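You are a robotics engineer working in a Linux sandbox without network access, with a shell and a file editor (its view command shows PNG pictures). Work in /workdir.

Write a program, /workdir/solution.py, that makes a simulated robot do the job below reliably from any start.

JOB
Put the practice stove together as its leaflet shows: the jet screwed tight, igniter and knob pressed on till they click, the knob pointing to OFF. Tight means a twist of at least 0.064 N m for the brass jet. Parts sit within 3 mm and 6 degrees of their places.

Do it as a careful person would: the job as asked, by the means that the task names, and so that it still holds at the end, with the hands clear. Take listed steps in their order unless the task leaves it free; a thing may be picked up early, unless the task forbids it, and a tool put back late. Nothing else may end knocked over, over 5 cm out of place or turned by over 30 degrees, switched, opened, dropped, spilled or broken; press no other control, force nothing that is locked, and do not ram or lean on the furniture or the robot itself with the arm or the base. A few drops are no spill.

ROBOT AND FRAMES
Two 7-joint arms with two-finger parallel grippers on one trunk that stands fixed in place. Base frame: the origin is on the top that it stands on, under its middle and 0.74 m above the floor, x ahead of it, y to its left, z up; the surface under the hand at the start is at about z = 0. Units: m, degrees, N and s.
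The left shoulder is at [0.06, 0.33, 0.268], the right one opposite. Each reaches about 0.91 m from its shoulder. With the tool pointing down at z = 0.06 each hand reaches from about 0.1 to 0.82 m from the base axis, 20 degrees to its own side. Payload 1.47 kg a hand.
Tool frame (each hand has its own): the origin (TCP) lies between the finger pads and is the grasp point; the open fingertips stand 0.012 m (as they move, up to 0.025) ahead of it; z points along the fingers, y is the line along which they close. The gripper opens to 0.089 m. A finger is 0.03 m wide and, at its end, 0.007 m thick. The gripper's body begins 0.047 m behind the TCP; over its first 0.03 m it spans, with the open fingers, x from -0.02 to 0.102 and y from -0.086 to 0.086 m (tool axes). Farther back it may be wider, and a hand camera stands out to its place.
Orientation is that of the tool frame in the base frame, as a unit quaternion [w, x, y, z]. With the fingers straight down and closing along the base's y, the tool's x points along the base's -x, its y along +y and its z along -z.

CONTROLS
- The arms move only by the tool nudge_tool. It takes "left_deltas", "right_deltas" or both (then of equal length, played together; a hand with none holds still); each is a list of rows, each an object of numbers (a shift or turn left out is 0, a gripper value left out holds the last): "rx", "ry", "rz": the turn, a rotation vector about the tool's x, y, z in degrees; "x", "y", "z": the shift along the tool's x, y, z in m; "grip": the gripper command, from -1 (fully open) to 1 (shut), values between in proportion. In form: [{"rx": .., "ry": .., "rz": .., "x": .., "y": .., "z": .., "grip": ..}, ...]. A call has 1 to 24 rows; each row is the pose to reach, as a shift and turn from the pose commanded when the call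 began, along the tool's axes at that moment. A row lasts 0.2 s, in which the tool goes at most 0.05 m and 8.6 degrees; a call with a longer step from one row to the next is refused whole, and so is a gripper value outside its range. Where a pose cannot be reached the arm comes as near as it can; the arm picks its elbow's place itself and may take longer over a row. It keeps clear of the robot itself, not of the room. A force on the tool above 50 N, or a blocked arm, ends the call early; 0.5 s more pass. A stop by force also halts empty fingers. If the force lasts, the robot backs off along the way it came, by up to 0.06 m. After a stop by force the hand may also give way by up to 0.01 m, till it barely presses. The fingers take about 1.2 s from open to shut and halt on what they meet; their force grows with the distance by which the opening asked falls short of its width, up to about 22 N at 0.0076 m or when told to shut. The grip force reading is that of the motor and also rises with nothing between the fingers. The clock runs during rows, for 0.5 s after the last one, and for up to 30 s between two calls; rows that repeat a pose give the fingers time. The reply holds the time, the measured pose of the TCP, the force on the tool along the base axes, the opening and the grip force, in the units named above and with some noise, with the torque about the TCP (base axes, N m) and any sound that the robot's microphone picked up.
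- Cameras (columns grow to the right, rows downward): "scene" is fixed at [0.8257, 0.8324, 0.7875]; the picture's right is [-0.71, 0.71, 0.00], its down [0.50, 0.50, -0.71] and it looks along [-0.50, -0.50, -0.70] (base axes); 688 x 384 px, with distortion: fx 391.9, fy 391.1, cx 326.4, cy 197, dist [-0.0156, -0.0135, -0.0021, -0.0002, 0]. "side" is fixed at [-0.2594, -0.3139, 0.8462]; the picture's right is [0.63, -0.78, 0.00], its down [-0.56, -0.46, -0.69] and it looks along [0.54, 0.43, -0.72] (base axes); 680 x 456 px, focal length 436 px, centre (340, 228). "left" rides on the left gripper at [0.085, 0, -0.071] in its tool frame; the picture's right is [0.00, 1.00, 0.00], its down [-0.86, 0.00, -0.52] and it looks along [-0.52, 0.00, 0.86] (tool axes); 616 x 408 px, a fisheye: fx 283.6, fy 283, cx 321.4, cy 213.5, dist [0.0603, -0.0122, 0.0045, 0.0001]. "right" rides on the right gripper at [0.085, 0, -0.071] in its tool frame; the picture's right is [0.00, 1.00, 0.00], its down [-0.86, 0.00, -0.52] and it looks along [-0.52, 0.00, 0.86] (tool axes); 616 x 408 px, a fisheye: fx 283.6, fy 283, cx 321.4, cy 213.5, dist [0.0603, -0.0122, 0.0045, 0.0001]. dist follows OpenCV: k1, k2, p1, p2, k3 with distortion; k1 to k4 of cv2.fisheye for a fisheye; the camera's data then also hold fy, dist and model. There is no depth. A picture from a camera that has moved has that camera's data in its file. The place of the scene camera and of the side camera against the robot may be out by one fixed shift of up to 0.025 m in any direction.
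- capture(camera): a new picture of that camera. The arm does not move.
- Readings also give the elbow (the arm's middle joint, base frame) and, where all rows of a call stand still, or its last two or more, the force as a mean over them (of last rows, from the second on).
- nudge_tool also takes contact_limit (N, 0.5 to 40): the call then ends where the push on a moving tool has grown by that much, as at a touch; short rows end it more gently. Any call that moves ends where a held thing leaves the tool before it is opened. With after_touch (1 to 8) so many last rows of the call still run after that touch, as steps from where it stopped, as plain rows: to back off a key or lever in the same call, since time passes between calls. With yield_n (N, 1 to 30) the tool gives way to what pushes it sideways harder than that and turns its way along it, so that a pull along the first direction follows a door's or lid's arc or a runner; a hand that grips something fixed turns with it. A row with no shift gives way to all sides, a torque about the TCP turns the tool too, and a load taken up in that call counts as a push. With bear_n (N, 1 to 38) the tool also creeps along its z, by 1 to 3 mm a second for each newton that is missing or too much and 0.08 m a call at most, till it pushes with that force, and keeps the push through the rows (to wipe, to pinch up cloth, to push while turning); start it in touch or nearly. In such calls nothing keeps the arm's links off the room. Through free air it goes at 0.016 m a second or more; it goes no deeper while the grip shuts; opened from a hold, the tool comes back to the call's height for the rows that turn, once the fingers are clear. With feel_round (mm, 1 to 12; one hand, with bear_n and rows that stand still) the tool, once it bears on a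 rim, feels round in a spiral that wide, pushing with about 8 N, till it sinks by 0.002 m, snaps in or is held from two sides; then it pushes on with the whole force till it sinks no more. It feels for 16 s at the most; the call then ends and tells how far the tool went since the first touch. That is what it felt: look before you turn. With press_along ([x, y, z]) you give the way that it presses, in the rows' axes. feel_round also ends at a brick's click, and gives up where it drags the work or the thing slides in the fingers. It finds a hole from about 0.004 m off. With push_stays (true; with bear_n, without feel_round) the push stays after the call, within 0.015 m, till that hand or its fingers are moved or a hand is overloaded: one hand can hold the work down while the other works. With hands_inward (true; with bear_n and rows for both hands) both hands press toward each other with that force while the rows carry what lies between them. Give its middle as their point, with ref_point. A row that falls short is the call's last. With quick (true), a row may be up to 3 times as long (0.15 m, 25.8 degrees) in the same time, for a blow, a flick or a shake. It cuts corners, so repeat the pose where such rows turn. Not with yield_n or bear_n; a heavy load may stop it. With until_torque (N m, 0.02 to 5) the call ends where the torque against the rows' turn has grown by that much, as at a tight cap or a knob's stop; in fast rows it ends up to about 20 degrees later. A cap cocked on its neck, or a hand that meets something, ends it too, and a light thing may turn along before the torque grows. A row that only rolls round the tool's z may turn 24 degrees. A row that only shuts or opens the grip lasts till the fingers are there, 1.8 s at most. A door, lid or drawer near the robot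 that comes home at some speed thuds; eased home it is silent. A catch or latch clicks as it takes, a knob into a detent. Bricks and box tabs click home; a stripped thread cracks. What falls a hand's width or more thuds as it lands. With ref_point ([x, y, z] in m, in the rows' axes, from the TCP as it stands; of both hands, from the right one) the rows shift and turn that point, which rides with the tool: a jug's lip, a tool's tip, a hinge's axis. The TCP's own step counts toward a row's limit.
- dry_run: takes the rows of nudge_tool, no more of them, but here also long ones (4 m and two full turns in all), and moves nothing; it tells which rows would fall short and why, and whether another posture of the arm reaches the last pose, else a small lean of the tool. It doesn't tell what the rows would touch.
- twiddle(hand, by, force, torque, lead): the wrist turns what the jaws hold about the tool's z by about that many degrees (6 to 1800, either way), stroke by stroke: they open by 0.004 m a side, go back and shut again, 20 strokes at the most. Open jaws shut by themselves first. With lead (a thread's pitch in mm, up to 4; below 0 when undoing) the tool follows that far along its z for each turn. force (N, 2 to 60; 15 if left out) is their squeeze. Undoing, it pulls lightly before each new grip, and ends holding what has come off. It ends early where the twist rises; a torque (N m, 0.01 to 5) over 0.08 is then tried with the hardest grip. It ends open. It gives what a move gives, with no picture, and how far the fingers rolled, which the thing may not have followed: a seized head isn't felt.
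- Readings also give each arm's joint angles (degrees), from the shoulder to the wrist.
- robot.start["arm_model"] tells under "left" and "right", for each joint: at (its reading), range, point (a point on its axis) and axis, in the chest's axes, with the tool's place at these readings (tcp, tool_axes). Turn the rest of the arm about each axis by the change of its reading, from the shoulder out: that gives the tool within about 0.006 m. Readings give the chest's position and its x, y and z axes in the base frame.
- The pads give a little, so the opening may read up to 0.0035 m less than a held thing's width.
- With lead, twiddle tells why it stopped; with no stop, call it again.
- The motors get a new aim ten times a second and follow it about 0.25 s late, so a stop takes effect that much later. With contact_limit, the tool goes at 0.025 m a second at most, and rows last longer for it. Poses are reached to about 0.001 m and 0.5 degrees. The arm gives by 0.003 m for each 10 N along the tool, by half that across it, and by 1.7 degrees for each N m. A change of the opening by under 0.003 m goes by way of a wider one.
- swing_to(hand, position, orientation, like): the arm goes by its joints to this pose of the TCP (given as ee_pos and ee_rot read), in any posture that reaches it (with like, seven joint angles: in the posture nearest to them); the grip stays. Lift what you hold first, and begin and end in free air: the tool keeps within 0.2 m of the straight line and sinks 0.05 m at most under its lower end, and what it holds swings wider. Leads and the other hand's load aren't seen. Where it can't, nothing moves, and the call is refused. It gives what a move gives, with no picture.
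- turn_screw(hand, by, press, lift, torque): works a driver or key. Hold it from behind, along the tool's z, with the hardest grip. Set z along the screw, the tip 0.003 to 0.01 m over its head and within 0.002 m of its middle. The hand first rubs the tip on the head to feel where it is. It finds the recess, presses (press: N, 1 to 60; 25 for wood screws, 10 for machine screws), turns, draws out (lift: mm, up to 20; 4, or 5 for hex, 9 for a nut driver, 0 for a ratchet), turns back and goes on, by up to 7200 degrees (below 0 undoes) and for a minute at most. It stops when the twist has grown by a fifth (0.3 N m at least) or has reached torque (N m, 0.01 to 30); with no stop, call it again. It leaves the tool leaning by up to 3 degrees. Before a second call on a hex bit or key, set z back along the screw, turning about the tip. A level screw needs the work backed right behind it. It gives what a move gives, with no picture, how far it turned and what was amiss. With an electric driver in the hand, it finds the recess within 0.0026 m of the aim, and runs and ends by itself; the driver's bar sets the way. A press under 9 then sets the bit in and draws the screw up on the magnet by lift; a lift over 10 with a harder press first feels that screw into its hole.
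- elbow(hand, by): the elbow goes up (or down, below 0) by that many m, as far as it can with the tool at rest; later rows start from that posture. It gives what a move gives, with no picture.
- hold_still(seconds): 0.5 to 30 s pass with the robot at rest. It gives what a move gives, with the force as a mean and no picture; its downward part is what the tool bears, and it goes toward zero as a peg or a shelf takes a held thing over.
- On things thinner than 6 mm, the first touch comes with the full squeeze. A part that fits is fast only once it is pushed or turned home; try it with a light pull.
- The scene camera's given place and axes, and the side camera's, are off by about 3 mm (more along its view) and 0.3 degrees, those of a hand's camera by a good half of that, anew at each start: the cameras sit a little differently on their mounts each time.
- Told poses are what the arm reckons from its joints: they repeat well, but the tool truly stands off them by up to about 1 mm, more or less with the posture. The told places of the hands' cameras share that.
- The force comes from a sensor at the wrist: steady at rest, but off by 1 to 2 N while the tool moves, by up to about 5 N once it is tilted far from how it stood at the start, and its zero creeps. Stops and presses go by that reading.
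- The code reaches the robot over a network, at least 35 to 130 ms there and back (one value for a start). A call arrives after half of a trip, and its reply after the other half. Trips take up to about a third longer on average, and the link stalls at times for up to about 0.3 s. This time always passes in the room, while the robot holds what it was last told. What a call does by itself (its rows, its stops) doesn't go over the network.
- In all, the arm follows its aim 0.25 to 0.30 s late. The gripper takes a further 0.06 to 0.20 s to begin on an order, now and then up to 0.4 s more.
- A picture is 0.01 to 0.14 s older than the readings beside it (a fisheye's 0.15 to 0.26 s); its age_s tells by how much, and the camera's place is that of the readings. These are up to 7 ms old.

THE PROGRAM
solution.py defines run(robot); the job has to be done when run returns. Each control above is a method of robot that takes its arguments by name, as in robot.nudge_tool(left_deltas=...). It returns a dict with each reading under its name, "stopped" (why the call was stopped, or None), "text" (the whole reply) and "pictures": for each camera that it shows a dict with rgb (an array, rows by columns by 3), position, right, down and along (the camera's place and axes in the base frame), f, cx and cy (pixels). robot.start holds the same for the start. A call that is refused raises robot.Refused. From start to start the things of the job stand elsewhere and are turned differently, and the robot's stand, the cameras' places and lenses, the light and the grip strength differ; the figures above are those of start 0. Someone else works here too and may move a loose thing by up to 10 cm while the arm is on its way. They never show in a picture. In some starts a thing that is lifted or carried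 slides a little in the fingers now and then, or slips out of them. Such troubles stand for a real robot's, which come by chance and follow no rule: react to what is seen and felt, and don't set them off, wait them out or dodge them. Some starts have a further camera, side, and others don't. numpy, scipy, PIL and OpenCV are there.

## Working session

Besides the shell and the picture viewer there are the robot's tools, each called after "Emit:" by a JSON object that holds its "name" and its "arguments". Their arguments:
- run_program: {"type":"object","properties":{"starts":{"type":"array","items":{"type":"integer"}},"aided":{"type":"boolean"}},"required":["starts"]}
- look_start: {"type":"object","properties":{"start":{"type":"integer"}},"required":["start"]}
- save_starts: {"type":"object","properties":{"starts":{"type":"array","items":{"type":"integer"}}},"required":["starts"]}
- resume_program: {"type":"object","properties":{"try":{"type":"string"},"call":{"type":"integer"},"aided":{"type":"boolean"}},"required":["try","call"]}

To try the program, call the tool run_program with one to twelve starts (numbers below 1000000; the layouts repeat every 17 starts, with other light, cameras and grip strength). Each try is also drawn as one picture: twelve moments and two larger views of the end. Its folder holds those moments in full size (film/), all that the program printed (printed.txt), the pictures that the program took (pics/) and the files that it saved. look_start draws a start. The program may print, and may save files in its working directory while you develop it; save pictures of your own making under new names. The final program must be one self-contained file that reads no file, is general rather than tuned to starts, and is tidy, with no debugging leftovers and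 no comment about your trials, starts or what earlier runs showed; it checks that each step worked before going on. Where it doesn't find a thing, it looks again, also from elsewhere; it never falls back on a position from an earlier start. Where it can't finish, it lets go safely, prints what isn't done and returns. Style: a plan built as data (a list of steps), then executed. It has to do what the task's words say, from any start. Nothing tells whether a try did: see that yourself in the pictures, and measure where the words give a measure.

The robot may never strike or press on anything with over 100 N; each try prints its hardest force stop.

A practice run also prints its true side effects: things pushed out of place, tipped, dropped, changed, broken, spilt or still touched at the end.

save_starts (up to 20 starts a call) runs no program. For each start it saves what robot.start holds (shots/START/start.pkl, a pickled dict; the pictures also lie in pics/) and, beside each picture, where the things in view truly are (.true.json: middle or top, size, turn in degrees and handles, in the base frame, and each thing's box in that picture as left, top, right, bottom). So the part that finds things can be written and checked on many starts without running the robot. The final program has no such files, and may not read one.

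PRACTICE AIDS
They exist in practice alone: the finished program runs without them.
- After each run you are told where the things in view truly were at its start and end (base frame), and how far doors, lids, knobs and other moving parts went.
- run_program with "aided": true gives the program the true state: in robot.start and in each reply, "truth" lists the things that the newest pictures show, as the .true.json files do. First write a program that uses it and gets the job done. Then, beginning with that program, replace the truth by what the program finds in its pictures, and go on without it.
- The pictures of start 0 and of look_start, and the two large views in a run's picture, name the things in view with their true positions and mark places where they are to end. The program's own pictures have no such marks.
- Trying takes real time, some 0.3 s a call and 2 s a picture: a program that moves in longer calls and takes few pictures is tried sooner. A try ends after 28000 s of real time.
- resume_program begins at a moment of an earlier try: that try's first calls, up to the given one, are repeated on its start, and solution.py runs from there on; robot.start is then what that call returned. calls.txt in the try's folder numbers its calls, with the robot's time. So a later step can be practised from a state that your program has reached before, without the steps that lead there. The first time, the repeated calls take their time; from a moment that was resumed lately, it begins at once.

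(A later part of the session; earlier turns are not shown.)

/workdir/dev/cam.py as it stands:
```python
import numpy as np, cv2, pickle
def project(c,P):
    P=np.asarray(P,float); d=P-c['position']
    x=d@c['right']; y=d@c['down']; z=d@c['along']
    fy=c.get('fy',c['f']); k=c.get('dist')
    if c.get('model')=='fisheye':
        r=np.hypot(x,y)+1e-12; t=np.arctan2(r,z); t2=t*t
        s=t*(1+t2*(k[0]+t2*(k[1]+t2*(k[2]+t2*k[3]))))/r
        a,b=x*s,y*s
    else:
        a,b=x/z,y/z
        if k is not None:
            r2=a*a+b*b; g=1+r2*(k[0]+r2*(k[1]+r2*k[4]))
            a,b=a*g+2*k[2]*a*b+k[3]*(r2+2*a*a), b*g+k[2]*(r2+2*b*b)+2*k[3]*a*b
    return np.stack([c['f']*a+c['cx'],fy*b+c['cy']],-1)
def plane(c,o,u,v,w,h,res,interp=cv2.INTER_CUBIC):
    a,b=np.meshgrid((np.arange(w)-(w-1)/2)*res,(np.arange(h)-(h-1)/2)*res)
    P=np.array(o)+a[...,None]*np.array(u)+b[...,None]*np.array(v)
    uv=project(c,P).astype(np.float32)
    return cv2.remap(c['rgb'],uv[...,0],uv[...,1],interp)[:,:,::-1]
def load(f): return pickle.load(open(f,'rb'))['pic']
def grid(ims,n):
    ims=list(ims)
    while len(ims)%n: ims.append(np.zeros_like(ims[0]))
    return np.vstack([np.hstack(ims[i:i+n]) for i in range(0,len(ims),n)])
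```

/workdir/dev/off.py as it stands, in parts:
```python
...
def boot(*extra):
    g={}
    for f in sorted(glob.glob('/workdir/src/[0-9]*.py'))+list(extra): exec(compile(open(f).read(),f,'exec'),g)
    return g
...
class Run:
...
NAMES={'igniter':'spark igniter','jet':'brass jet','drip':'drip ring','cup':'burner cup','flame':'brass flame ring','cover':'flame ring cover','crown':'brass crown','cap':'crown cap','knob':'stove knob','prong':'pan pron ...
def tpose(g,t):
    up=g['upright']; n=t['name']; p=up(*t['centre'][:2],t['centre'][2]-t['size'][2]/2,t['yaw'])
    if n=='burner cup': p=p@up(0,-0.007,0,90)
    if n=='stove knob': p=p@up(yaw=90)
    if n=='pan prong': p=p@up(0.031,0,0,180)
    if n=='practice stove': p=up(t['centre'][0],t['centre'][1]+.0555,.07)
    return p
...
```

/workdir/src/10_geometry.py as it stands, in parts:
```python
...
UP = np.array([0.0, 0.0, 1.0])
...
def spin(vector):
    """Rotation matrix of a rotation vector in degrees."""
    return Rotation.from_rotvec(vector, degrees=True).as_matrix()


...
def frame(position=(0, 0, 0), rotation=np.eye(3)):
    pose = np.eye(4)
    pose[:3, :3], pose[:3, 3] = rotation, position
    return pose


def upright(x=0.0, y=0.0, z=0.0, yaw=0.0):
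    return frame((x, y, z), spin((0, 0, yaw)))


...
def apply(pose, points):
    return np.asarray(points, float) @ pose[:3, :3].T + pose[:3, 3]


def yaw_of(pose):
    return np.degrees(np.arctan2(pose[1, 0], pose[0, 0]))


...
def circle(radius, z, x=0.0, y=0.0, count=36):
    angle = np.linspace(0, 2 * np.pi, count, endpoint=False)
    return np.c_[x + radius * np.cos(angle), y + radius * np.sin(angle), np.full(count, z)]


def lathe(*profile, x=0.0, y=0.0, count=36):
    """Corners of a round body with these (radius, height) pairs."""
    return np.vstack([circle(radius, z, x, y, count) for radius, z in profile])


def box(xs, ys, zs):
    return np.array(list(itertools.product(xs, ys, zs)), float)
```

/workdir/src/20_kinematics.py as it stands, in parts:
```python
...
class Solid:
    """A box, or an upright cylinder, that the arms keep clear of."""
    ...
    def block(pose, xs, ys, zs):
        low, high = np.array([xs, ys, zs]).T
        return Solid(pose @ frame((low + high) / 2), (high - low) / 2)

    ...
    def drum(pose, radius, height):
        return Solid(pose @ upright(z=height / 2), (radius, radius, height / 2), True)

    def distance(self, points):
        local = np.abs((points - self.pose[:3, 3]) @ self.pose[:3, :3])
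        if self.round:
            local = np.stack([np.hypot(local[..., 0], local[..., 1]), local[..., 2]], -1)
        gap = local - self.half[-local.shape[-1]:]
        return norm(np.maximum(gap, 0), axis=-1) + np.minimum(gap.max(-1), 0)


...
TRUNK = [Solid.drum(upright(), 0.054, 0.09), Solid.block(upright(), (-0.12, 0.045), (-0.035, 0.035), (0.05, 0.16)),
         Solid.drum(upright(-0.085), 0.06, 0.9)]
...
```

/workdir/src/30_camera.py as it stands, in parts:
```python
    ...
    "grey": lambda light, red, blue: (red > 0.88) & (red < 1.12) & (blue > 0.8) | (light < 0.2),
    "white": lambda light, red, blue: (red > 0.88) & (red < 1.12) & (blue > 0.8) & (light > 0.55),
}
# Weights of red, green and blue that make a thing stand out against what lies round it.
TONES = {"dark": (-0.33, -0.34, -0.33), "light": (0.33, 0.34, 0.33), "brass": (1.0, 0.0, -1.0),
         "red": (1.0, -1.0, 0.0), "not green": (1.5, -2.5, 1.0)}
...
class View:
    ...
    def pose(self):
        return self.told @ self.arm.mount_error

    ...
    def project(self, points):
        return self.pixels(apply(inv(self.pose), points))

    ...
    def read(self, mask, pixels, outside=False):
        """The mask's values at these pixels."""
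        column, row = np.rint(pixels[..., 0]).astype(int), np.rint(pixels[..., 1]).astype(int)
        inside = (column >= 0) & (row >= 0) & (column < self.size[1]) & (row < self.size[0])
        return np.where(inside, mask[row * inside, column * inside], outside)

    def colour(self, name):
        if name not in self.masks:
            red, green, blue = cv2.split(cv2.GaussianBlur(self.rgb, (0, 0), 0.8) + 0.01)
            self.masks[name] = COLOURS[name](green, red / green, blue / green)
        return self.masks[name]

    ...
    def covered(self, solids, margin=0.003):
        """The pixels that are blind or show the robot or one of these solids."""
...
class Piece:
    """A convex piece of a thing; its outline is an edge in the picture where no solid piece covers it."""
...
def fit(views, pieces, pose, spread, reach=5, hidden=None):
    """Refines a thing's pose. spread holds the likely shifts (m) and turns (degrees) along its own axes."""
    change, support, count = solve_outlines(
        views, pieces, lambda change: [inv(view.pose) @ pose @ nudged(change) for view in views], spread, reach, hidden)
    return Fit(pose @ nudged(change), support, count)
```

View /workdir/v/sv.png

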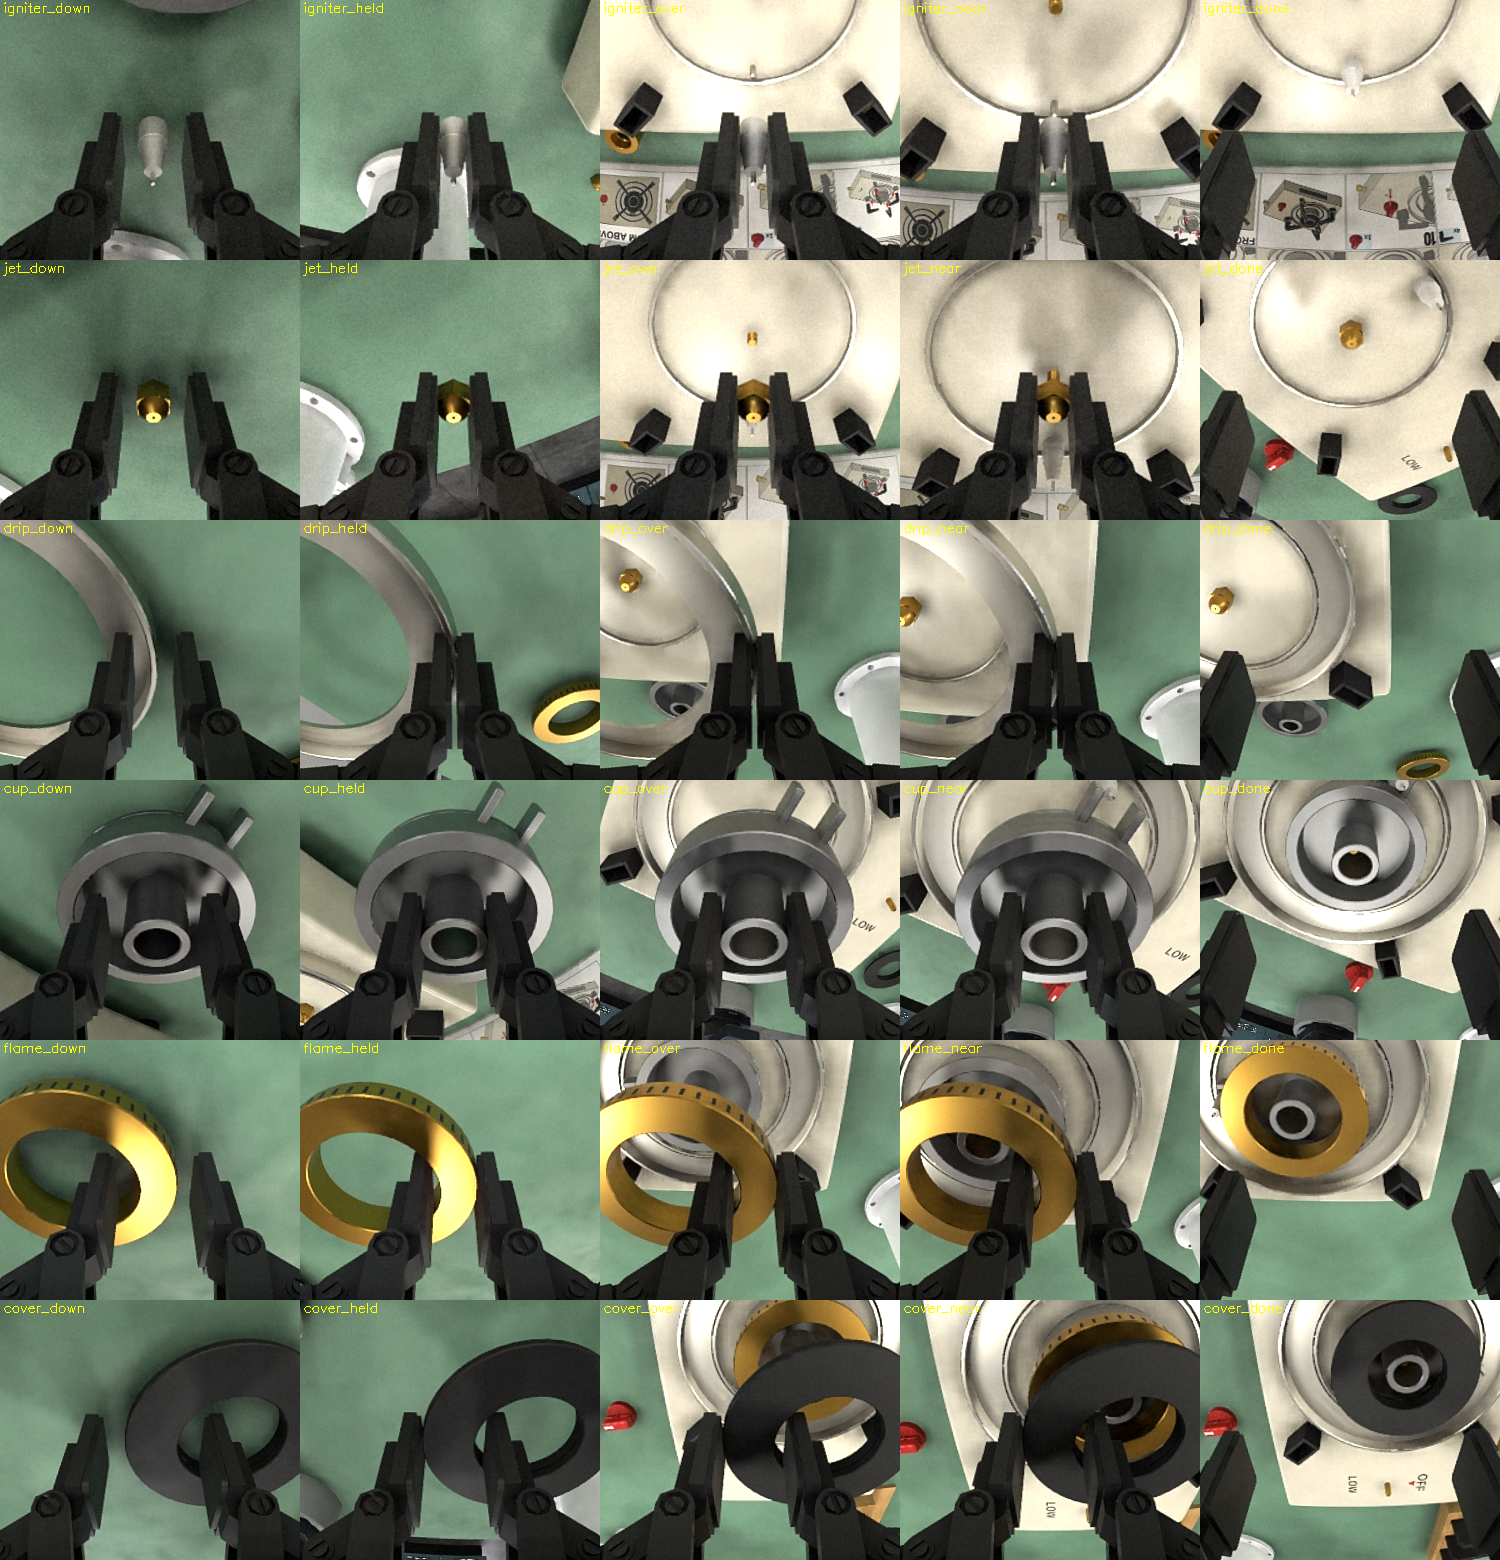

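```bash
cd /workdir; cat > src/50_things.py <<'E'
# ---------------------------------------------------------------- the things (shapes in mm)

MM = 0.001


def turned(*profile, tone=None, **how):
    return Piece(MM * lathe(*profile, count=48), tone, **how)


def rim(radius, height, tone):
    return turned((radius, height), tone=tone, solid=False)


def slab(xs, ys, zs, tone=None, **how):
    return Piece(MM * box(xs, ys, zs), tone, **how)


def prism(corners, ys, tone=None, **how):
    """A flat piece with these (x, z) corners."""
    return Piece(MM * np.array([(x, y, z) for x, z in corners for y in ys], float), tone, **how)


def placed(pose, pieces):
    return [replace(piece, points=apply(pose, piece.points)) for piece in pieces]


def border(points, margin, height, count=20):
    """Even spots round the outline that the points have from above."""
    grown = (points[:, None, :2] + circle(margin, 0, count=16)[:, :2]).reshape(-1, 2)
    hull = cv2.convexHull(grown.astype(np.float32))[:, 0]
    hull = np.vstack([hull, hull[:1]])
    ends = np.r_[0, np.cumsum(norm(np.diff(hull, axis=0), axis=1))]
    along = np.linspace(0, ends[-1], count, endpoint=False)
    return np.c_[np.interp(along, ends, hull[:, 0]), np.interp(along, ends, hull[:, 1]), np.full(count, height)]


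@dataclass
class Fixture:
    """A thing that stays where it is: the colours that spots on it show, its outlines, and the room it takes."""
    name: str
    spots: list
    pieces: list
    blocks: list

    def solids(self, pose):
        return [Solid.block(pose @ place, *(MM * np.array(extent))) for place, extent in self.blocks]


# The stove's frame lies under the burner's middle; x runs from the spindle toward the OFF mark.
STOVE_HEIGHT = 0.07
STOVE_TOP = ((-112, 112), (-196, 112))
SOCKETS = [upright(yaw=45 + 90 * number) @ upright(0.112, z=STOVE_HEIGHT, yaw=180) for number in range(4)]
STOVE = Fixture(
    "stove",
    [("pale", MM * box((-100, -35, 35, 100), (-185, -120, -30, 30, 102), (70,))),
     ("black", np.array([apply(socket, (0, 0, 0.016)) for socket in SOCKETS])),
     ("not pale", border(MM * box(*STOVE_TOP, (0,)), 0.02, 0.05, 30))],
    [*(placed(socket, [slab((-14.35, 14.35), (-8.35, 8.35), (0, 23.4), "dark", lowest=0.074)])[0] for socket in SOCKETS),
     Piece(MM * np.array([(21.5, -150, 70), (29, -146, 70), (29, -154, 70)]), "red")],
    [(upright(), (*STOVE_TOP, (0, 70))), (upright(), ((-9, 9), (-224, -196), (20, 50))),
     *((socket, ((-14.4, 14.4), (-8.4, 8.4), (0, 23.4))) for socket in SOCKETS)])

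# The leaflet's frame lies under the middle of its lower edge; it leans back along x.
LEAFLET_LEAN = frame(rotation=spin((0, 27, 0)))
LEAFLET = Fixture(
    "leaflet",
    [("not table", apply(LEAFLET_LEAN, MM * box((0,), (-200, -100, 0, 100, 200), (8, 100, 200)))),
     ("pale", apply(LEAFLET_LEAN, MM * box((0,), np.linspace(-203, 203, 8), (5, 290)))),
     ("not pale", apply(LEAFLET_LEAN, MM * np.r_[box((0,), np.linspace(-200, 200, 6), (-10, 310)),
                                                 box((0,), (-222, 222), (60, 160, 260))]))],
    placed(LEAFLET_LEAN, [slab((0,), (-210, 210), (0, 297), "light")]),
    [(LEAFLET_LEAN, ((0, 6), (-210, 210), (0, 297))), (upright(), ((0, 193), (-210, 210), (0, 4))),
     (upright(), ((100, 193), (-210, 210), (0, 200)))])

# The holder's x runs along the prongs' arms.
SLOTS = [upright(-0.0235, y, 0.006) for y in (-0.075, -0.025, 0.025, 0.075)]
HOLDER = Fixture(
    "prong holder",
    [("wood", MM * np.r_[box((0, 35), (-93, -50, 0, 50, 93), (8,)), box((-24,), (-93, -50, 0, 50, 93), (32,))]),
     ("not wood", border(MM * box((-45, 45), (-100, 100), (0,)), 0.012, 0.012))],
    [], [(upright(), ((-45, 45), (-100, 100), (0, 36)))])


@dataclass
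class Part:
    """A loose part, in a frame at the middle of its foot.

    core holds points inside its material and bore the radius of its hole. It looks the same after a turn by
    symmetry degrees (0 if it is round). width is where the pads hold it, out from its axis by reach, with the
    fingertips at the height tips."""
    name: str
    colour: str
    pieces: list
    core: np.ndarray
    width: float
    tips: float
    reach: float = 0.0
    bore: float = 0.0
    symmetry: float = 0.0
    marks: list = field(default_factory=list)

    @property
    def corners(self):
        return np.vstack([piece.points for piece in self.pieces])

    def spots(self, rest, ground="table"):
        """The colours that show on and round the part as it rests."""
        corners = apply(rest, self.corners)
        middle, height = corners[:, 2].mean(), np.ptp(corners[:, 2])
        around = border(corners, 0.004 + 0.25 * height, middle)
        if self.bore and abs(rest[2, 2]) > 0.9:
            around = np.r_[around, apply(rest, circle(self.bore - 0.004 - 0.25 * height, height / 2, count=8))]
        return [(self.colour, apply(rest, self.core)), (ground, around),
                *((colour, apply(rest, points)) for colour, points in self.marks if rest[2, 2] > 0.9)]

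    def solids(self, pose):
        low, high = self.corners.min(0), self.corners.max(0)
        if self.symmetry == 360:
            return [Solid.block(pose, *zip(piece.points.min(0), piece.points.max(0))) for piece in self.pieces]
        return [Solid.drum(pose, high[1], high[2] - low[2])]


IGNITER = Part("igniter", "white", [turned((6.5, 0), (6.5, 11.4), (3.3, 27.9), tone="any"), turned((1, 27), (1, 34))],
               MM * lathe((3, 6), (2, 14), (0, 22), count=4), width=0.013, tips=0.006)
JET = Part("jet", "brass",
           [Piece(MM * np.vstack([apply(upright(yaw=30), lathe((8, 0), (8, 10.6), count=6)), lathe((3.1, 16))]), "any"),
            rim(3.1, 16, "light")],
           MM * lathe((4, 4), (3, 10), count=6), width=0.014, tips=0.003, symmetry=60)
DRIP_RING = Part("drip ring", "not table", [rim(88.6, 13.1, "any"), rim(66, 2.8, "any"), turned((66, 0), solid=False)],
                 MM * lathe((72, 5), (83, 10), count=16), width=0.003, tips=0.005, reach=0.087, bore=0.066)
CUP = Part("burner cup", "grey",
           [turned((43.7, 0), (43.7, 23.6)), rim(43.7, 23.6, "any"), rim(36.3, 23.6, "any"), rim(13.9, 35.5, "any"),
            rim(9.5, 35.5, "dark"), *(slab((40, 57.6), (8.3 * side, 11.7 * side), (0, 11.8), "any") for side in (-1, 1))],
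           MM * lathe((40, 21), (25, 12), (12, 30), count=10), width=0.027, tips=0.018, symmetry=360,
           marks=[("not table", MM * box((50, 55), (-10, 10), (8,)))])
FLAME_RING = Part("flame ring", "brass",
                  [rim(45.8, 17.2, "any"), rim(30.2, 17.2, "any"), turned((35, 0), (45.8, 6), solid=False)],
                  MM * lathe((34, 13), (42, 13), count=12), width=0.019, tips=0.009, reach=0.0365, bore=0.03)
COVER = Part("flame ring cover", "black",
             [turned((48.2, 5.8), (48.2, 9.5), tone="any"), rim(25.2, 9.7, "any"), turned((29, 0), solid=False)],
             MM * lathe((30, 8), (44, 8), count=12), width=0.028, tips=0.005, reach=0.034, bore=0.025)
CROWN = Part("crown", "brass", [turned((19.8, 0), (19.8, 22), tone="any"), rim(19.8, 22, "any"), rim(12.2, 22, "any")],
             MM * lathe((16, 12), (16, 19), count=10), width=0.04, tips=0.014)
CAP = Part("crown cap", "black", [turned((21.5, 5.2), (21.5, 10.4), (17, 13), tone="dark"), turned((11, 0), solid=False)],
           MM * lathe((8, 8), (17, 8), count=10), width=0.043, tips=0.005)
PRONG = Part("pan prong", "black",
             [prism([(-9.8, 0), (9.8, 0), (9.8, 73.3), (-5.6, 73.3), (-9.8, 65.7)], (-5, 5), "dark"),
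              prism([(0, 52.1), (72.6, 66.9), (72.6, 73.3), (0, 73.3)], (-5, 5), "dark")],
             MM * np.r_[box((-4, 4), (0,), (38, 52, 66)), box(np.linspace(16, 68, 6), (0,), (70,))],
             width=0.01, tips=0.056, symmetry=360)
KNOB = Part("knob", "red",
            [turned((18.9, 0), (18.9, 7.7), tone="red"), slab((-18, 18), (-5.9, 5.9), (6, 27.3), "red"),
             slab((3.2, 16.4), (-1.7, 1.7), (27.3,), "light", solid=False)],
            MM * np.r_[circle(14, 5, count=10), box((-14, -7), (-3, 3), (24,))], width=0.012, tips=0.013, symmetry=360,
            marks=[("lightest", MM * box((6, 10, 14), (0,), (27,)))])


E
cat > src/35_search.py <<'E'
# ---------------------------------------------------------------- searching pictures

class Overhead:
    """Pictures laid together as maps of a stretch of the table, at any height."""

    def __init__(self, views, hidden, middle, half, cell):
        self.views, self.hidden, self.cell = views, hidden, cell
        xs, ys = (centre + np.arange(-size, size, cell) for centre, size in zip(middle, half))
        self.grid = np.stack(np.meshgrid(xs, ys, 0, indexing="ij"), -1)[:, :, 0].astype(np.float32)
        self.sights, self.layers = {}, {}

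    def sight(self, level):
        """For each view, where the cells appear in it and how well it shows them."""
        if level not in self.sights:
            self.sights[level] = []
            for view, hidden in zip(self.views, self.hidden):
                points = self.grid + np.float32(level * self.cell * UP)
                pixels = view.project(points).astype(np.float32)
                nearness = (0.5 / norm(points - view.pose[:3, 3], axis=-1)) ** 4
                self.sights[level].append((pixels, (nearness * view.sample(~hidden, pixels)).astype(np.float32)))
        return self.sights[level]

    def layer(self, colour, level):
        """How surely each cell has this colour; a cell that no view shows gets a low guess."""
        if (colour, level) not in self.layers:
            votes, seen = 0.003, 0.01
            for view, (pixels, weight) in zip(self.views, self.sight(level)):
                votes, seen = votes + weight * view.sample(view.colour(colour), pixels), seen + weight
            self.layers[colour, level] = votes / seen
        return self.layers[colour, level]

    def scores(self, spots, pose):
        """For each cell, how well a thing that stands there shows the colours of its spots."""
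        score, (rows, columns) = 1, self.grid.shape[:2]
        for colour, points in spots:
            total = np.zeros((rows, columns), np.float32)
            for row, column, level in np.rint(apply(pose, points) / self.cell).astype(int):
                layer = self.layer(colour, level)[max(row, 0):max(rows + row, 0), max(column, 0):max(columns + column, 0)]
                total[max(-row, 0):, max(-column, 0):][:layer.shape[0], :layer.shape[1]] += layer[:rows, :columns]
            score = score * total / len(points)
        return cv2.GaussianBlur(score, (0, 0), 1)

    def best(self, spots, yaws, allowed=True, height=0.0):
        """The likeliest place of a thing, as (score, pose)."""
        found = []
        for yaw in yaws:
            scores = self.scores(spots, upright(z=height, yaw=yaw)) * allowed
            cell = np.unravel_index(scores.argmax(), scores.shape)
            found.append((scores[cell], upright(*self.grid[cell][:2], height, yaw)))
        return max(found, key=lambda each: each[0])


E
python3 - <<'E'
import re
p='/workdir/src/30_camera.py'; s=open(p).read()
s=s.replace('''    "white": lambda light, red, blue: (red > 0.88) & (red < 1.12) & (blue > 0.8) & (light > 0.55),
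''','''    "white": lambda light, red, blue: (red > 0.88) & (red < 1.12) & (blue > 0.8) & (light > 0.55),
    "pale": lambda light, red, blue: (red > 0.9) & (red < 1.15) & (blue > 0.72) & (light > 0.9),
    "lightest": lambda light, red, blue: (red > 0.95) & (light > 0.6),
''')
s=s.replace('''    def colour(self, name):
        if name not in self.masks:
''','''    def sample(self, mask, pixels):
        """The mask's values at a grid of pixels, blended."""
        return cv2.remap(mask.astype(np.float32), pixels, None, cv2.INTER_LINEAR)

    def colour(self, name):
        if name.startswith("not "):
            return ~self.colour(name[4:])
        if name not in self.masks:
''')
open(p,'w').write(s)
E
cat > dev/f1.py <<'E'
from off import *
g=boot(); globals().update(g); np.set_printoptions(precision=1,suppress=True,linewidth=200)
PN={'igniter':IGNITER,'jet':JET,'drip':DRIP_RING,'cup':CUP,'flame':FLAME_RING,'cover':COVER,'crown':CROWN,'cap':CAP,'knob':KNOB}
def tp(t):
    n=t['name']; p=tpose(g,t)
    if n=='practice stove': p=p@upright(z=-.07)
    if n=='stove leaflet': p=p@upright(0,-.0965,0,90)
    if n=='prong holder': p=p@upright(yaw=90)
    return p
for run in sys.argv[1:]:
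    r=Run(g,'010_start'+run); T={t['name']:tp(t) for t in r.robot.start['truth']}
    V=[r.view(f'sv_{a}{k}') for a in('left','right') for k in range(4)]
    t0=time.time(); out=[]; solids=[]
    O=Overhead(V,[v.covered([]) for v in V],(0.35,0.1),(0.6,0.85),0.008)
    for F,n in((STOVE,'practice stove'),(LEAFLET,'stove leaflet'),(HOLDER,'prong holder')):
        sc,P=O.best(F.spots,range(0,360,3)); e=inv(T[n])@P; s=f'{F.name} {sc:.2f} {e[:2,3]*1000} {yaw_of(e):.0f}'
        if F.pieces:
            f=fit(V,F.pieces,P,[.005,.005,1e-5,.01,.01,2],6,[v.covered(solids) for v in V]); P=f.pose; e=inv(T[n])@P; s+=f' -> {f.support:.2f} {e[:2,3]*1000} {yaw_of(e):.1f}'
        else: solids+=[Solid.block(P,(-.04,.055),(-.085,.085),(0,.08))]
        out.append(s); solids+=F.solids(P)
    t1=time.time()
    O=Overhead(V,[v.covered(solids) for v in V],(0.3,0.1),(0.55,0.8),0.003)
    for k in('drip','cup','flame','cover','crown','cap','knob','jet','igniter'):
        p=PN[k]; allowed=np.min([s.distance(O.grid+0.01*UP) for s in solids+TRUNK],0)>0.004
        sc,P=O.best(p.spots(np.eye(4)),range(0,360,15) if p.symmetry==360 else [0],allowed)
        s2,P2=O.best(p.spots(np.eye(4)),range(0,360,30) if p.symmetry==360 else [0],allowed&(norm(O.grid-P[:3,3],axis=-1)>0.03))
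        solids+=p.solids(P)
        if NAMES[k] in T: e=inv(T[NAMES[k]])@P; out.append(f'{k} {sc:.2f}/{s2:.2f} {norm(e[:2,3])*1000:.0f}'+(f' y{yaw_of(e):.0f}' if p.symmetry==360 else ''))
        else: out.append(f'{k} {sc:.2f}/{s2:.2f} ?')
    print(run,'%.1f %.1f'%(t1-t0,time.time()-t1),' | '.join(out[:3])); print('    ',' | '.join(out[3:]))
E
cd dev; python3 f1.py 17 18 19 20 21 22 23 24 25 27 28 31
```

```text
17 2.3 7.2 stove 0.60 [-2.   4.5] 0 -> 0.62 [1.9 0.3] 0.2 | leaflet 0.51 [13.6  4.4] -1 -> 0.27 [11.8  6.3] -2.3 | prong holder 0.67 [-6.   0.2] 1
     drip 0.79/0.30 3 | cup 0.84/0.63 9 y-3 | flame 0.88/0.20 3 | cover 0.80/0.23 1 | crown 0.83/0.32 1 | cap 0.90/0.31 1 | knob 0.63/0.12 1 y1 | jet 0.71/0.28 2 | igniter 0.75/0.50 3
18 2.1 6.9 stove 0.65 [2.  0.5] 0 -> 0.72 [0.1 0.6] -0.0 | leaflet 0.44 [ 6.7 -7.1] 2 -> 0.35 [ 0.6 -0.3] 0.3 | prong holder 0.66 [-7.3  2.1] -2
     drip 0.82/0.28 2 | cup 0.71/0.66 17 y29 | flame 0.87/0.20 2 | cover 0.83/0.28 1 | crown 0.81/0.30 2 | cap 0.88/0.37 2 | knob 0.65/0.10 4 y-11 | jet 0.68/0.45 3 | igniter 0.86/0.39 1
19 1.9 6.5 stove 0.62 [-2.   0.5] 0 -> 0.46 [-0.3  0.9] -0.4 | leaflet 0.37 [ 291.8 -101.4] 173 -> 0.13 [ 296.3 -104.6] 174.2 | prong holder 0.69 [-5.8 -4.3] -6
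     drip 0.76/0.30 4 | cup 0.73/0.64 18 y137 | flame 0.85/0.19 3 | cover 0.79/0.24 1 | crown 0.86/0.30 1 | cap 0.88/0.32 1 | knob 0.72/0.12 2 y7 | jet 0.67/0.26 1 | igniter 0.76/0.47 2
20 1.9 6.3 stove 0.65 [-2.   0.5] 0 -> 0.62 [0.6 1.3] 0.0 | leaflet 0.38 [ 1.5 -2. ] 0 -> 0.55 [-0.3 -1.4] -0.1 | prong holder 0.69 [-8. -1.] 3
     drip 0.86/0.29 0 | cup 0.78/0.74 17 y148 | flame 0.86/0.19 1 | cover 0.83/0.24 2 | crown 0.77/0.30 2 | cap 0.89/0.31 2 | knob 0.56/0.12 1 y11 | jet 0.66/0.26 1 | igniter 0.78/0.41 0
21 2.3 6.9 stove 0.64 [-2.   0.5] 0 -> 0.54 [2.3 0.4] -0.0 | leaflet 0.37 [8.5 1.5] 1 -> 0.42 [2.5 1.8] -0.3 | prong holder 0.70 [-4.9 -1.3] -6
     drip 0.81/0.28 4 | cup 0.75/0.72 20 y-114 | flame 0.88/0.19 3 | cover 0.79/0.24 2 | crown 0.87/0.30 5 | cap 0.84/0.32 2 | knob 0.60/0.12 2 y160 | jet 0.68/0.33 2 | igniter 0.78/0.43 3
22 2.2 6.9 stove 0.61 [-2.  -0.5] 0 -> 0.55 [1.7 2.5] 0.1 | leaflet 0.37 [11.6  5.5] -1 -> 0.34 [11.2  4.1] -1.5 | prong holder 0.68 [-3.   0.1] 1
     drip 0.84/0.30 4 | cup 0.76/0.71 18 y137 | flame 0.88/0.19 4 | cover 0.82/0.24 4 | crown 0.83/0.29 4 | cap 0.88/0.34 5 | knob 0.60/0.12 2 y-9 | jet 0.66/0.25 4 | igniter 0.76/0.53 3
23 2.1 7.1 stove 0.62 [-2.   0.5] 0 -> 0.66 [0.7 1.3] 0.1 | leaflet 0.38 [8.5 1. ] 0 -> 0.67 [1.3 1. ] -0.2 | prong holder 0.69 [-3.   0.3] -2
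     drip 0.85/0.28 1 | cup 0.76/0.72 19 y-169 | flame 0.86/0.19 1 | cover 0.82/0.24 2 | crown 0.55/0.31 4 | cap 0.87/0.31 1 | knob 0.69/0.12 1 y2 | jet 0.63/0.27 3 | igniter 0.84/0.40 1
24 2.1 7.2 stove 0.62 [-2.   4.5] 0 -> 0.66 [0.9 0.2] -0.0 | leaflet 0.40 [6.6 8.6] -1 -> 0.53 [1.2 1.9] -0.4 | prong holder 0.69 [-0.8  5. ] 1
     drip 0.84/0.31 3 | cup 0.75/0.69 16 y174 | flame 0.88/0.19 1 | cover 0.80/0.26 1 | crown 0.86/0.30 4 | cap 0.87/0.33 2 | knob 0.69/0.14 2 y-1 | jet 0.72/0.28 1 | igniter 0.80/0.42 1
25 2.6 6.8 stove 0.64 [0.  2.5] 0 -> 0.68 [0.6 0.3] -0.0 | leaflet 0.38 [ 4.5 -1. ] 0 -> 0.46 [-0.1  0.7] -0.1 | prong holder 0.70 [-4.8  1.6] -3
     drip 0.84/0.27 2 | cup 0.74/0.71 18 y-171 | flame 0.86/0.19 0 | cover 0.84/0.23 1 | crown 0.85/0.31 1 | cap 0.89/0.32 2 | knob 0.72/0.09 0 y4 | jet 0.68/0.31 1 | igniter 0.77/0.44 2
27 2.1 7.0 stove 0.57 [-2.   4.5] 0 -> 0.52 [0.6 2.2] 0.1 | leaflet 0.34 [-51.7 795. ] -76 -> 0.05 [-49.  793.8] -77.1 | prong holder 0.69 [-3.  6.] 0
     drip 0.82/0.30 5 | cup 0.76/0.68 19 y-143 | flame 0.82/0.20 4 | cover 0.82/0.24 3 | crown 0.80/0.29 4 | cap 0.87/0.37 2 | knob 0.63/0.13 2 y10 | jet 0.66/0.29 4 | igniter 0.73/0.44 2
28 2.2 7.2 stove 0.62 [6.  4.5] 0 -> 0.71 [ 1.8 -0.9] -0.0 | leaflet 0.52 [10.5 -1. ] 0 -> 0.36 [4.6 0.7] -1.2 | prong holder 0.73 [-4.3  1.1] -3
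     drip 0.80/0.30 4 | cup 0.84/0.71 12 y-2 | flame 0.83/0.19 4 | cover 0.80/0.22 1 | crown 0.84/0.30 2 | cap 0.88/0.30 1 | knob 0.65/0.13 2 y-10 | jet 0.70/0.25 4 | igniter 0.85/0.51 4
31 2.1 7.2 stove 0.59 [-2.   4.5] 0 -> 0.50 [-1.9  1.1] 0.3 | leaflet 0.43 [6.5 1. ] 0 -> 0.50 [-1.8  0.5] 0.1 | prong holder 0.69 [-6.1 -0.6] 5
     drip 0.83/0.29 1 | cup 0.73/0.66 14 y135 | flame 0.86/0.19 3 | cover 0.78/0.26 1 | crown 0.76/0.29 3 | cap 0.82/0.38 1 | knob 0.68/0.12 1 y-9 | jet 0.69/0.32 4 | igniter 0.79/0.37 3
```

```bash
cd /workdir/dev; cat > f2.py <<'E'
from off import *
from cam import grid
g=boot(); globals().update(g)
ims=[]
for run,tag in (('19','sv_left2'),('27','sv_left1'),('27','sv_left2')):
    r=Run(g,'010_start'+run); v=r.view(tag)
    m=np.zeros((*v.size,3),np.uint8)
    for c,col in (('table',(0,120,0)),('grey',(90,90,90)),('pale',(255,255,255)),('wood',(0,100,200)),('brass',(0,255,255))): m[v.colour(c)]=col
    m[v.covered([])]//=3
    ims+=[np.ascontiguousarray(v.raw[:,:,::-1]),m]
cv2.imwrite('../v/sv.png',grid(ims,2))
E
python3 f2.py
```

```text
(no output)
```

View /workdir/v/sv.png

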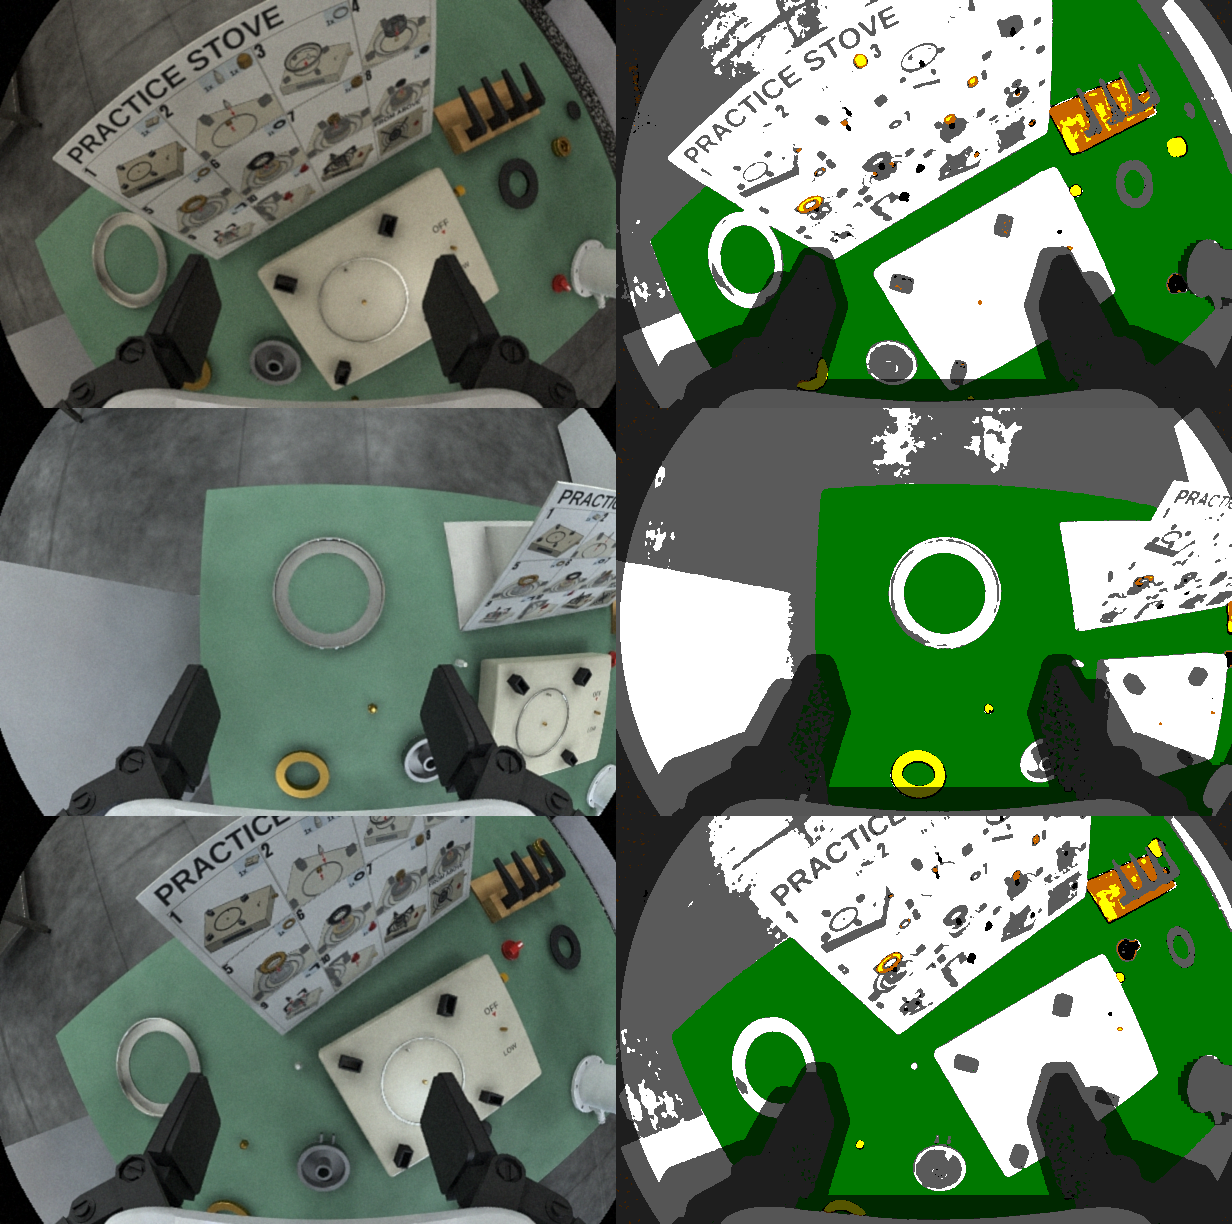

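```bash
cd /workdir; python3 - <<'E'
p='/workdir/src/50_things.py'; s=open(p).read()
a=s.index('    [("not table", apply(LEAFLET_LEAN'); b=s.index('    placed(LEAFLET_LEAN')
s=s[:a]+'''    [("pale", apply(LEAFLET_LEAN, MM * box((0,), np.linspace(-200, 200, 6), (10, 100, 200, 288)))),
     ("not table", MM * np.r_[box((8,), np.linspace(-202, 202, 8), (0,)), box((70, 130, 185), (-202, 202), (0,))]),
     ("table", MM * box((-8,), np.linspace(-200, 200, 8), (0,))),
     ("table", MM * box((10, 70, 130), (-219, 219), (0,)))],
'''+s[b:]
s=s.replace('''           MM * lathe((40, 21), (25, 12), (12, 30), count=10), width=0.027, tips=0.018, symmetry=360,
           marks=[("not table", MM * box((50, 55), (-10, 10), (8,)))])''','''           MM * np.r_[lathe((40, 22), (25, 12), count=12), box((48, 52, 56), (-10, 10), (11,))],
           width=0.027, tips=0.018, symmetry=360)''')
open(p,'w').write(s)
p='/workdir/dev/f1.py'; s=open(p).read()
s=s.replace('''    O=Overhead(V,[v.covered([]) for v in V],(0.35,0.1),(0.6,0.85),0.008)
''','').replace('''        sc,P=O.best(F.spots''','''        O=Overhead(V,[v.covered(solids) for v in V],(0.35,0.1),(0.6,0.85),0.006)
        sc,P=O.best(F.spots''')
open(p,'w').write(s)
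E
cd dev; python3 f1.py 17 18 19 20 21 22 23 24 25 27 28 31 | cut -c1-190
```

```text
17 4.0 7.8 stove 0.76 [-0.  -1.5] 0 -> 0.62 [1.9 0.3] 0.3 | leaflet 0.31 [ 1.4 -5.3] 2 -> 0.41 [2.8 1.4] 0.1 | prong holder 0.74 [0.1 2. ] 1
     drip 0.80/0.30 3 | cup 0.85/0.62 4 y-3 | flame 0.88/0.20 3 | cover 0.80/0.23 1 | crown 0.83/0.32 1 | cap 0.90/0.31 1 | knob 0.63/0.12 1 y1 | jet 0.71/0.28 2 | igniter 0.75/0.39 3
18 3.9 7.3 stove 0.81 [-2.   2.5] 0 -> 0.72 [0.  0.6] -0.0 | leaflet 0.38 [-3.7  4.5] -1 -> 0.38 [-1.4  0.2] -0.2 | prong holder 0.71 [-7.3  2.1] -2
     drip 0.82/0.28 2 | cup 0.85/0.62 1 y-1 | flame 0.87/0.20 2 | cover 0.83/0.28 1 | crown 0.81/0.30 2 | cap 0.88/0.37 2 | knob 0.65/0.10 4 y-11 | jet 0.68/0.45 3 | igniter 0.86/0.38 1
19 3.7 7.2 stove 0.75 [-0.   2.5] 0 -> 0.47 [-0.2  0.9] -0.4 | leaflet 0.33 [-4.6 -2.2] 2 -> 0.35 [-1.2  1.3] 0.5 | prong holder 0.75 [-4.  -0.2] -3
     drip 0.81/0.29 4 | cup 0.87/0.57 4 y2 | flame 0.85/0.19 3 | cover 0.79/0.24 1 | crown 0.86/0.30 1 | cap 0.88/0.32 1 | knob 0.72/0.12 2 y7 | jet 0.67/0.26 1 | igniter 0.76/0.44 2
20 3.8 6.8 stove 0.79 [-0.   2.5] 0 -> 0.62 [0.6 1.3] 0.0 | leaflet 0.29 [-2.5 -4. ] 3 -> 0.55 [-0.3 -1.4] -0.1 | prong holder 0.74 [-6. -1.] -3
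     drip 0.86/0.29 0 | cup 0.83/0.59 1 y-2 | flame 0.86/0.19 1 | cover 0.83/0.24 2 | crown 0.77/0.30 2 | cap 0.89/0.31 2 | knob 0.56/0.12 1 y11 | jet 0.66/0.26 1 | igniter 0.78/0.41 0
21 3.9 7.4 stove 0.80 [-0.   2.5] 0 -> 0.53 [2.3 0.4] -0.0 | leaflet 0.33 [2.4 3.4] -2 -> 0.42 [2.6 1.9] -0.3 | prong holder 0.76 [-3.2  2.8] -0
     drip 0.81/0.28 4 | cup 0.85/0.62 3 y6 | flame 0.88/0.19 3 | cover 0.79/0.24 2 | crown 0.87/0.30 5 | cap 0.84/0.32 2 | knob 0.60/0.12 2 y160 | jet 0.68/0.33 2 | igniter 0.78/0.43 3
22 3.6 7.2 stove 0.80 [-0.   1.5] 0 -> 0.55 [1.7 2.5] 0.1 | leaflet 0.31 [ 3.4 -4.4] 2 -> 0.44 [3.2 0.7] 0.3 | prong holder 0.75 [-2.9  4.1] 1
     drip 0.84/0.30 4 | cup 0.89/0.61 2 y2 | flame 0.88/0.19 4 | cover 0.82/0.24 4 | crown 0.83/0.29 4 | cap 0.88/0.34 5 | knob 0.60/0.12 2 y-9 | jet 0.66/0.25 4 | igniter 0.76/0.44 3
23 4.1 6.9 stove 0.81 [-0.   2.5] 0 -> 0.66 [0.7 1.3] 0.1 | leaflet 0.31 [-3.5  9. ] -3 -> 0.67 [1.3 1. ] -0.2 | prong holder 0.73 [-6.8  2.6] -2
     drip 0.85/0.28 1 | cup 0.85/0.58 1 y-4 | flame 0.86/0.19 1 | cover 0.82/0.24 2 | crown 0.55/0.31 4 | cap 0.87/0.31 1 | knob 0.69/0.12 1 y2 | jet 0.63/0.27 3 | igniter 0.84/0.40 1
24 3.7 7.0 stove 0.79 [-0.   0.5] 0 -> 0.66 [1.  0.2] -0.0 | leaflet 0.28 [ 0.5 -1.3] 2 -> 0.53 [1.2 1. ] -0.4 | prong holder 0.77 [-6.9  3.2] 1
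     drip 0.84/0.31 3 | cup 0.81/0.71 5 y-21 | flame 0.88/0.19 1 | cover 0.80/0.26 1 | crown 0.86/0.30 4 | cap 0.87/0.33 2 | knob 0.69/0.14 2 y-1 | jet 0.72/0.28 1 | igniter 0.80/0.42 1
25 3.8 7.0 stove 0.78 [ 2.  -1.5] 0 -> 0.68 [0.6 0.3] -0.0 | leaflet 0.27 [-5.5  3. ] -3 -> 0.46 [-0.4  0.6] -0.2 | prong holder 0.78 [-2.1  2.4] -0
     drip 0.84/0.27 2 | cup 0.88/0.61 4 y-6 | flame 0.86/0.19 0 | cover 0.84/0.23 1 | crown 0.85/0.31 1 | cap 0.89/0.32 2 | knob 0.72/0.09 0 y4 | jet 0.68/0.31 1 | igniter 0.77/0.44 2
27 3.8 7.2 stove 0.78 [-0.   0.5] 0 -> 0.51 [0.7 2. ] 0.1 | leaflet 0.31 [0.4 4.8] -1 -> 0.41 [ 3.1 -0. ] 0.1 | prong holder 0.76 [-7.  2.] 3
     drip 0.83/0.29 5 | cup 0.81/0.61 5 y-8 | flame 0.87/0.19 4 | cover 0.82/0.24 3 | crown 0.80/0.29 4 | cap 0.87/0.34 2 | knob 0.63/0.13 2 y10 | jet 0.66/0.29 4 | igniter 0.73/0.41 2
28 3.6 7.4 stove 0.81 [-0.  -1.5] 0 -> 0.71 [ 1.8 -0.9] -0.0 | leaflet 0.29 [2.5 7. ] -3 -> 0.37 [4.3 0.7] -1.2 | prong holder 0.78 [-5.9 -1.2] -3
     drip 0.80/0.30 4 | cup 0.90/0.62 5 y-2 | flame 0.83/0.20 4 | cover 0.80/0.22 1 | crown 0.84/0.30 2 | cap 0.88/0.30 1 | knob 0.65/0.13 2 y-10 | jet 0.70/0.25 4 | igniter 0.85/0.51 4
31 4.0 6.8 stove 0.77 [-0.   0.5] 0 -> 0.50 [-1.9  1.1] 0.3 | leaflet 0.24 [-7.5 -5. ] 3 -> 0.50 [-1.8  0.5] 0.1 | prong holder 0.78 [-3.8  3.3] 2
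     drip 0.83/0.29 1 | cup 0.84/0.58 4 y0 | flame 0.86/0.19 3 | cover 0.78/0.26 1 | crown 0.76/0.29 3 | cap 0.82/0.38 1 | knob 0.68/0.12 1 y-9 | jet 0.69/0.32 4 | igniter 0.79/0.35 3
```

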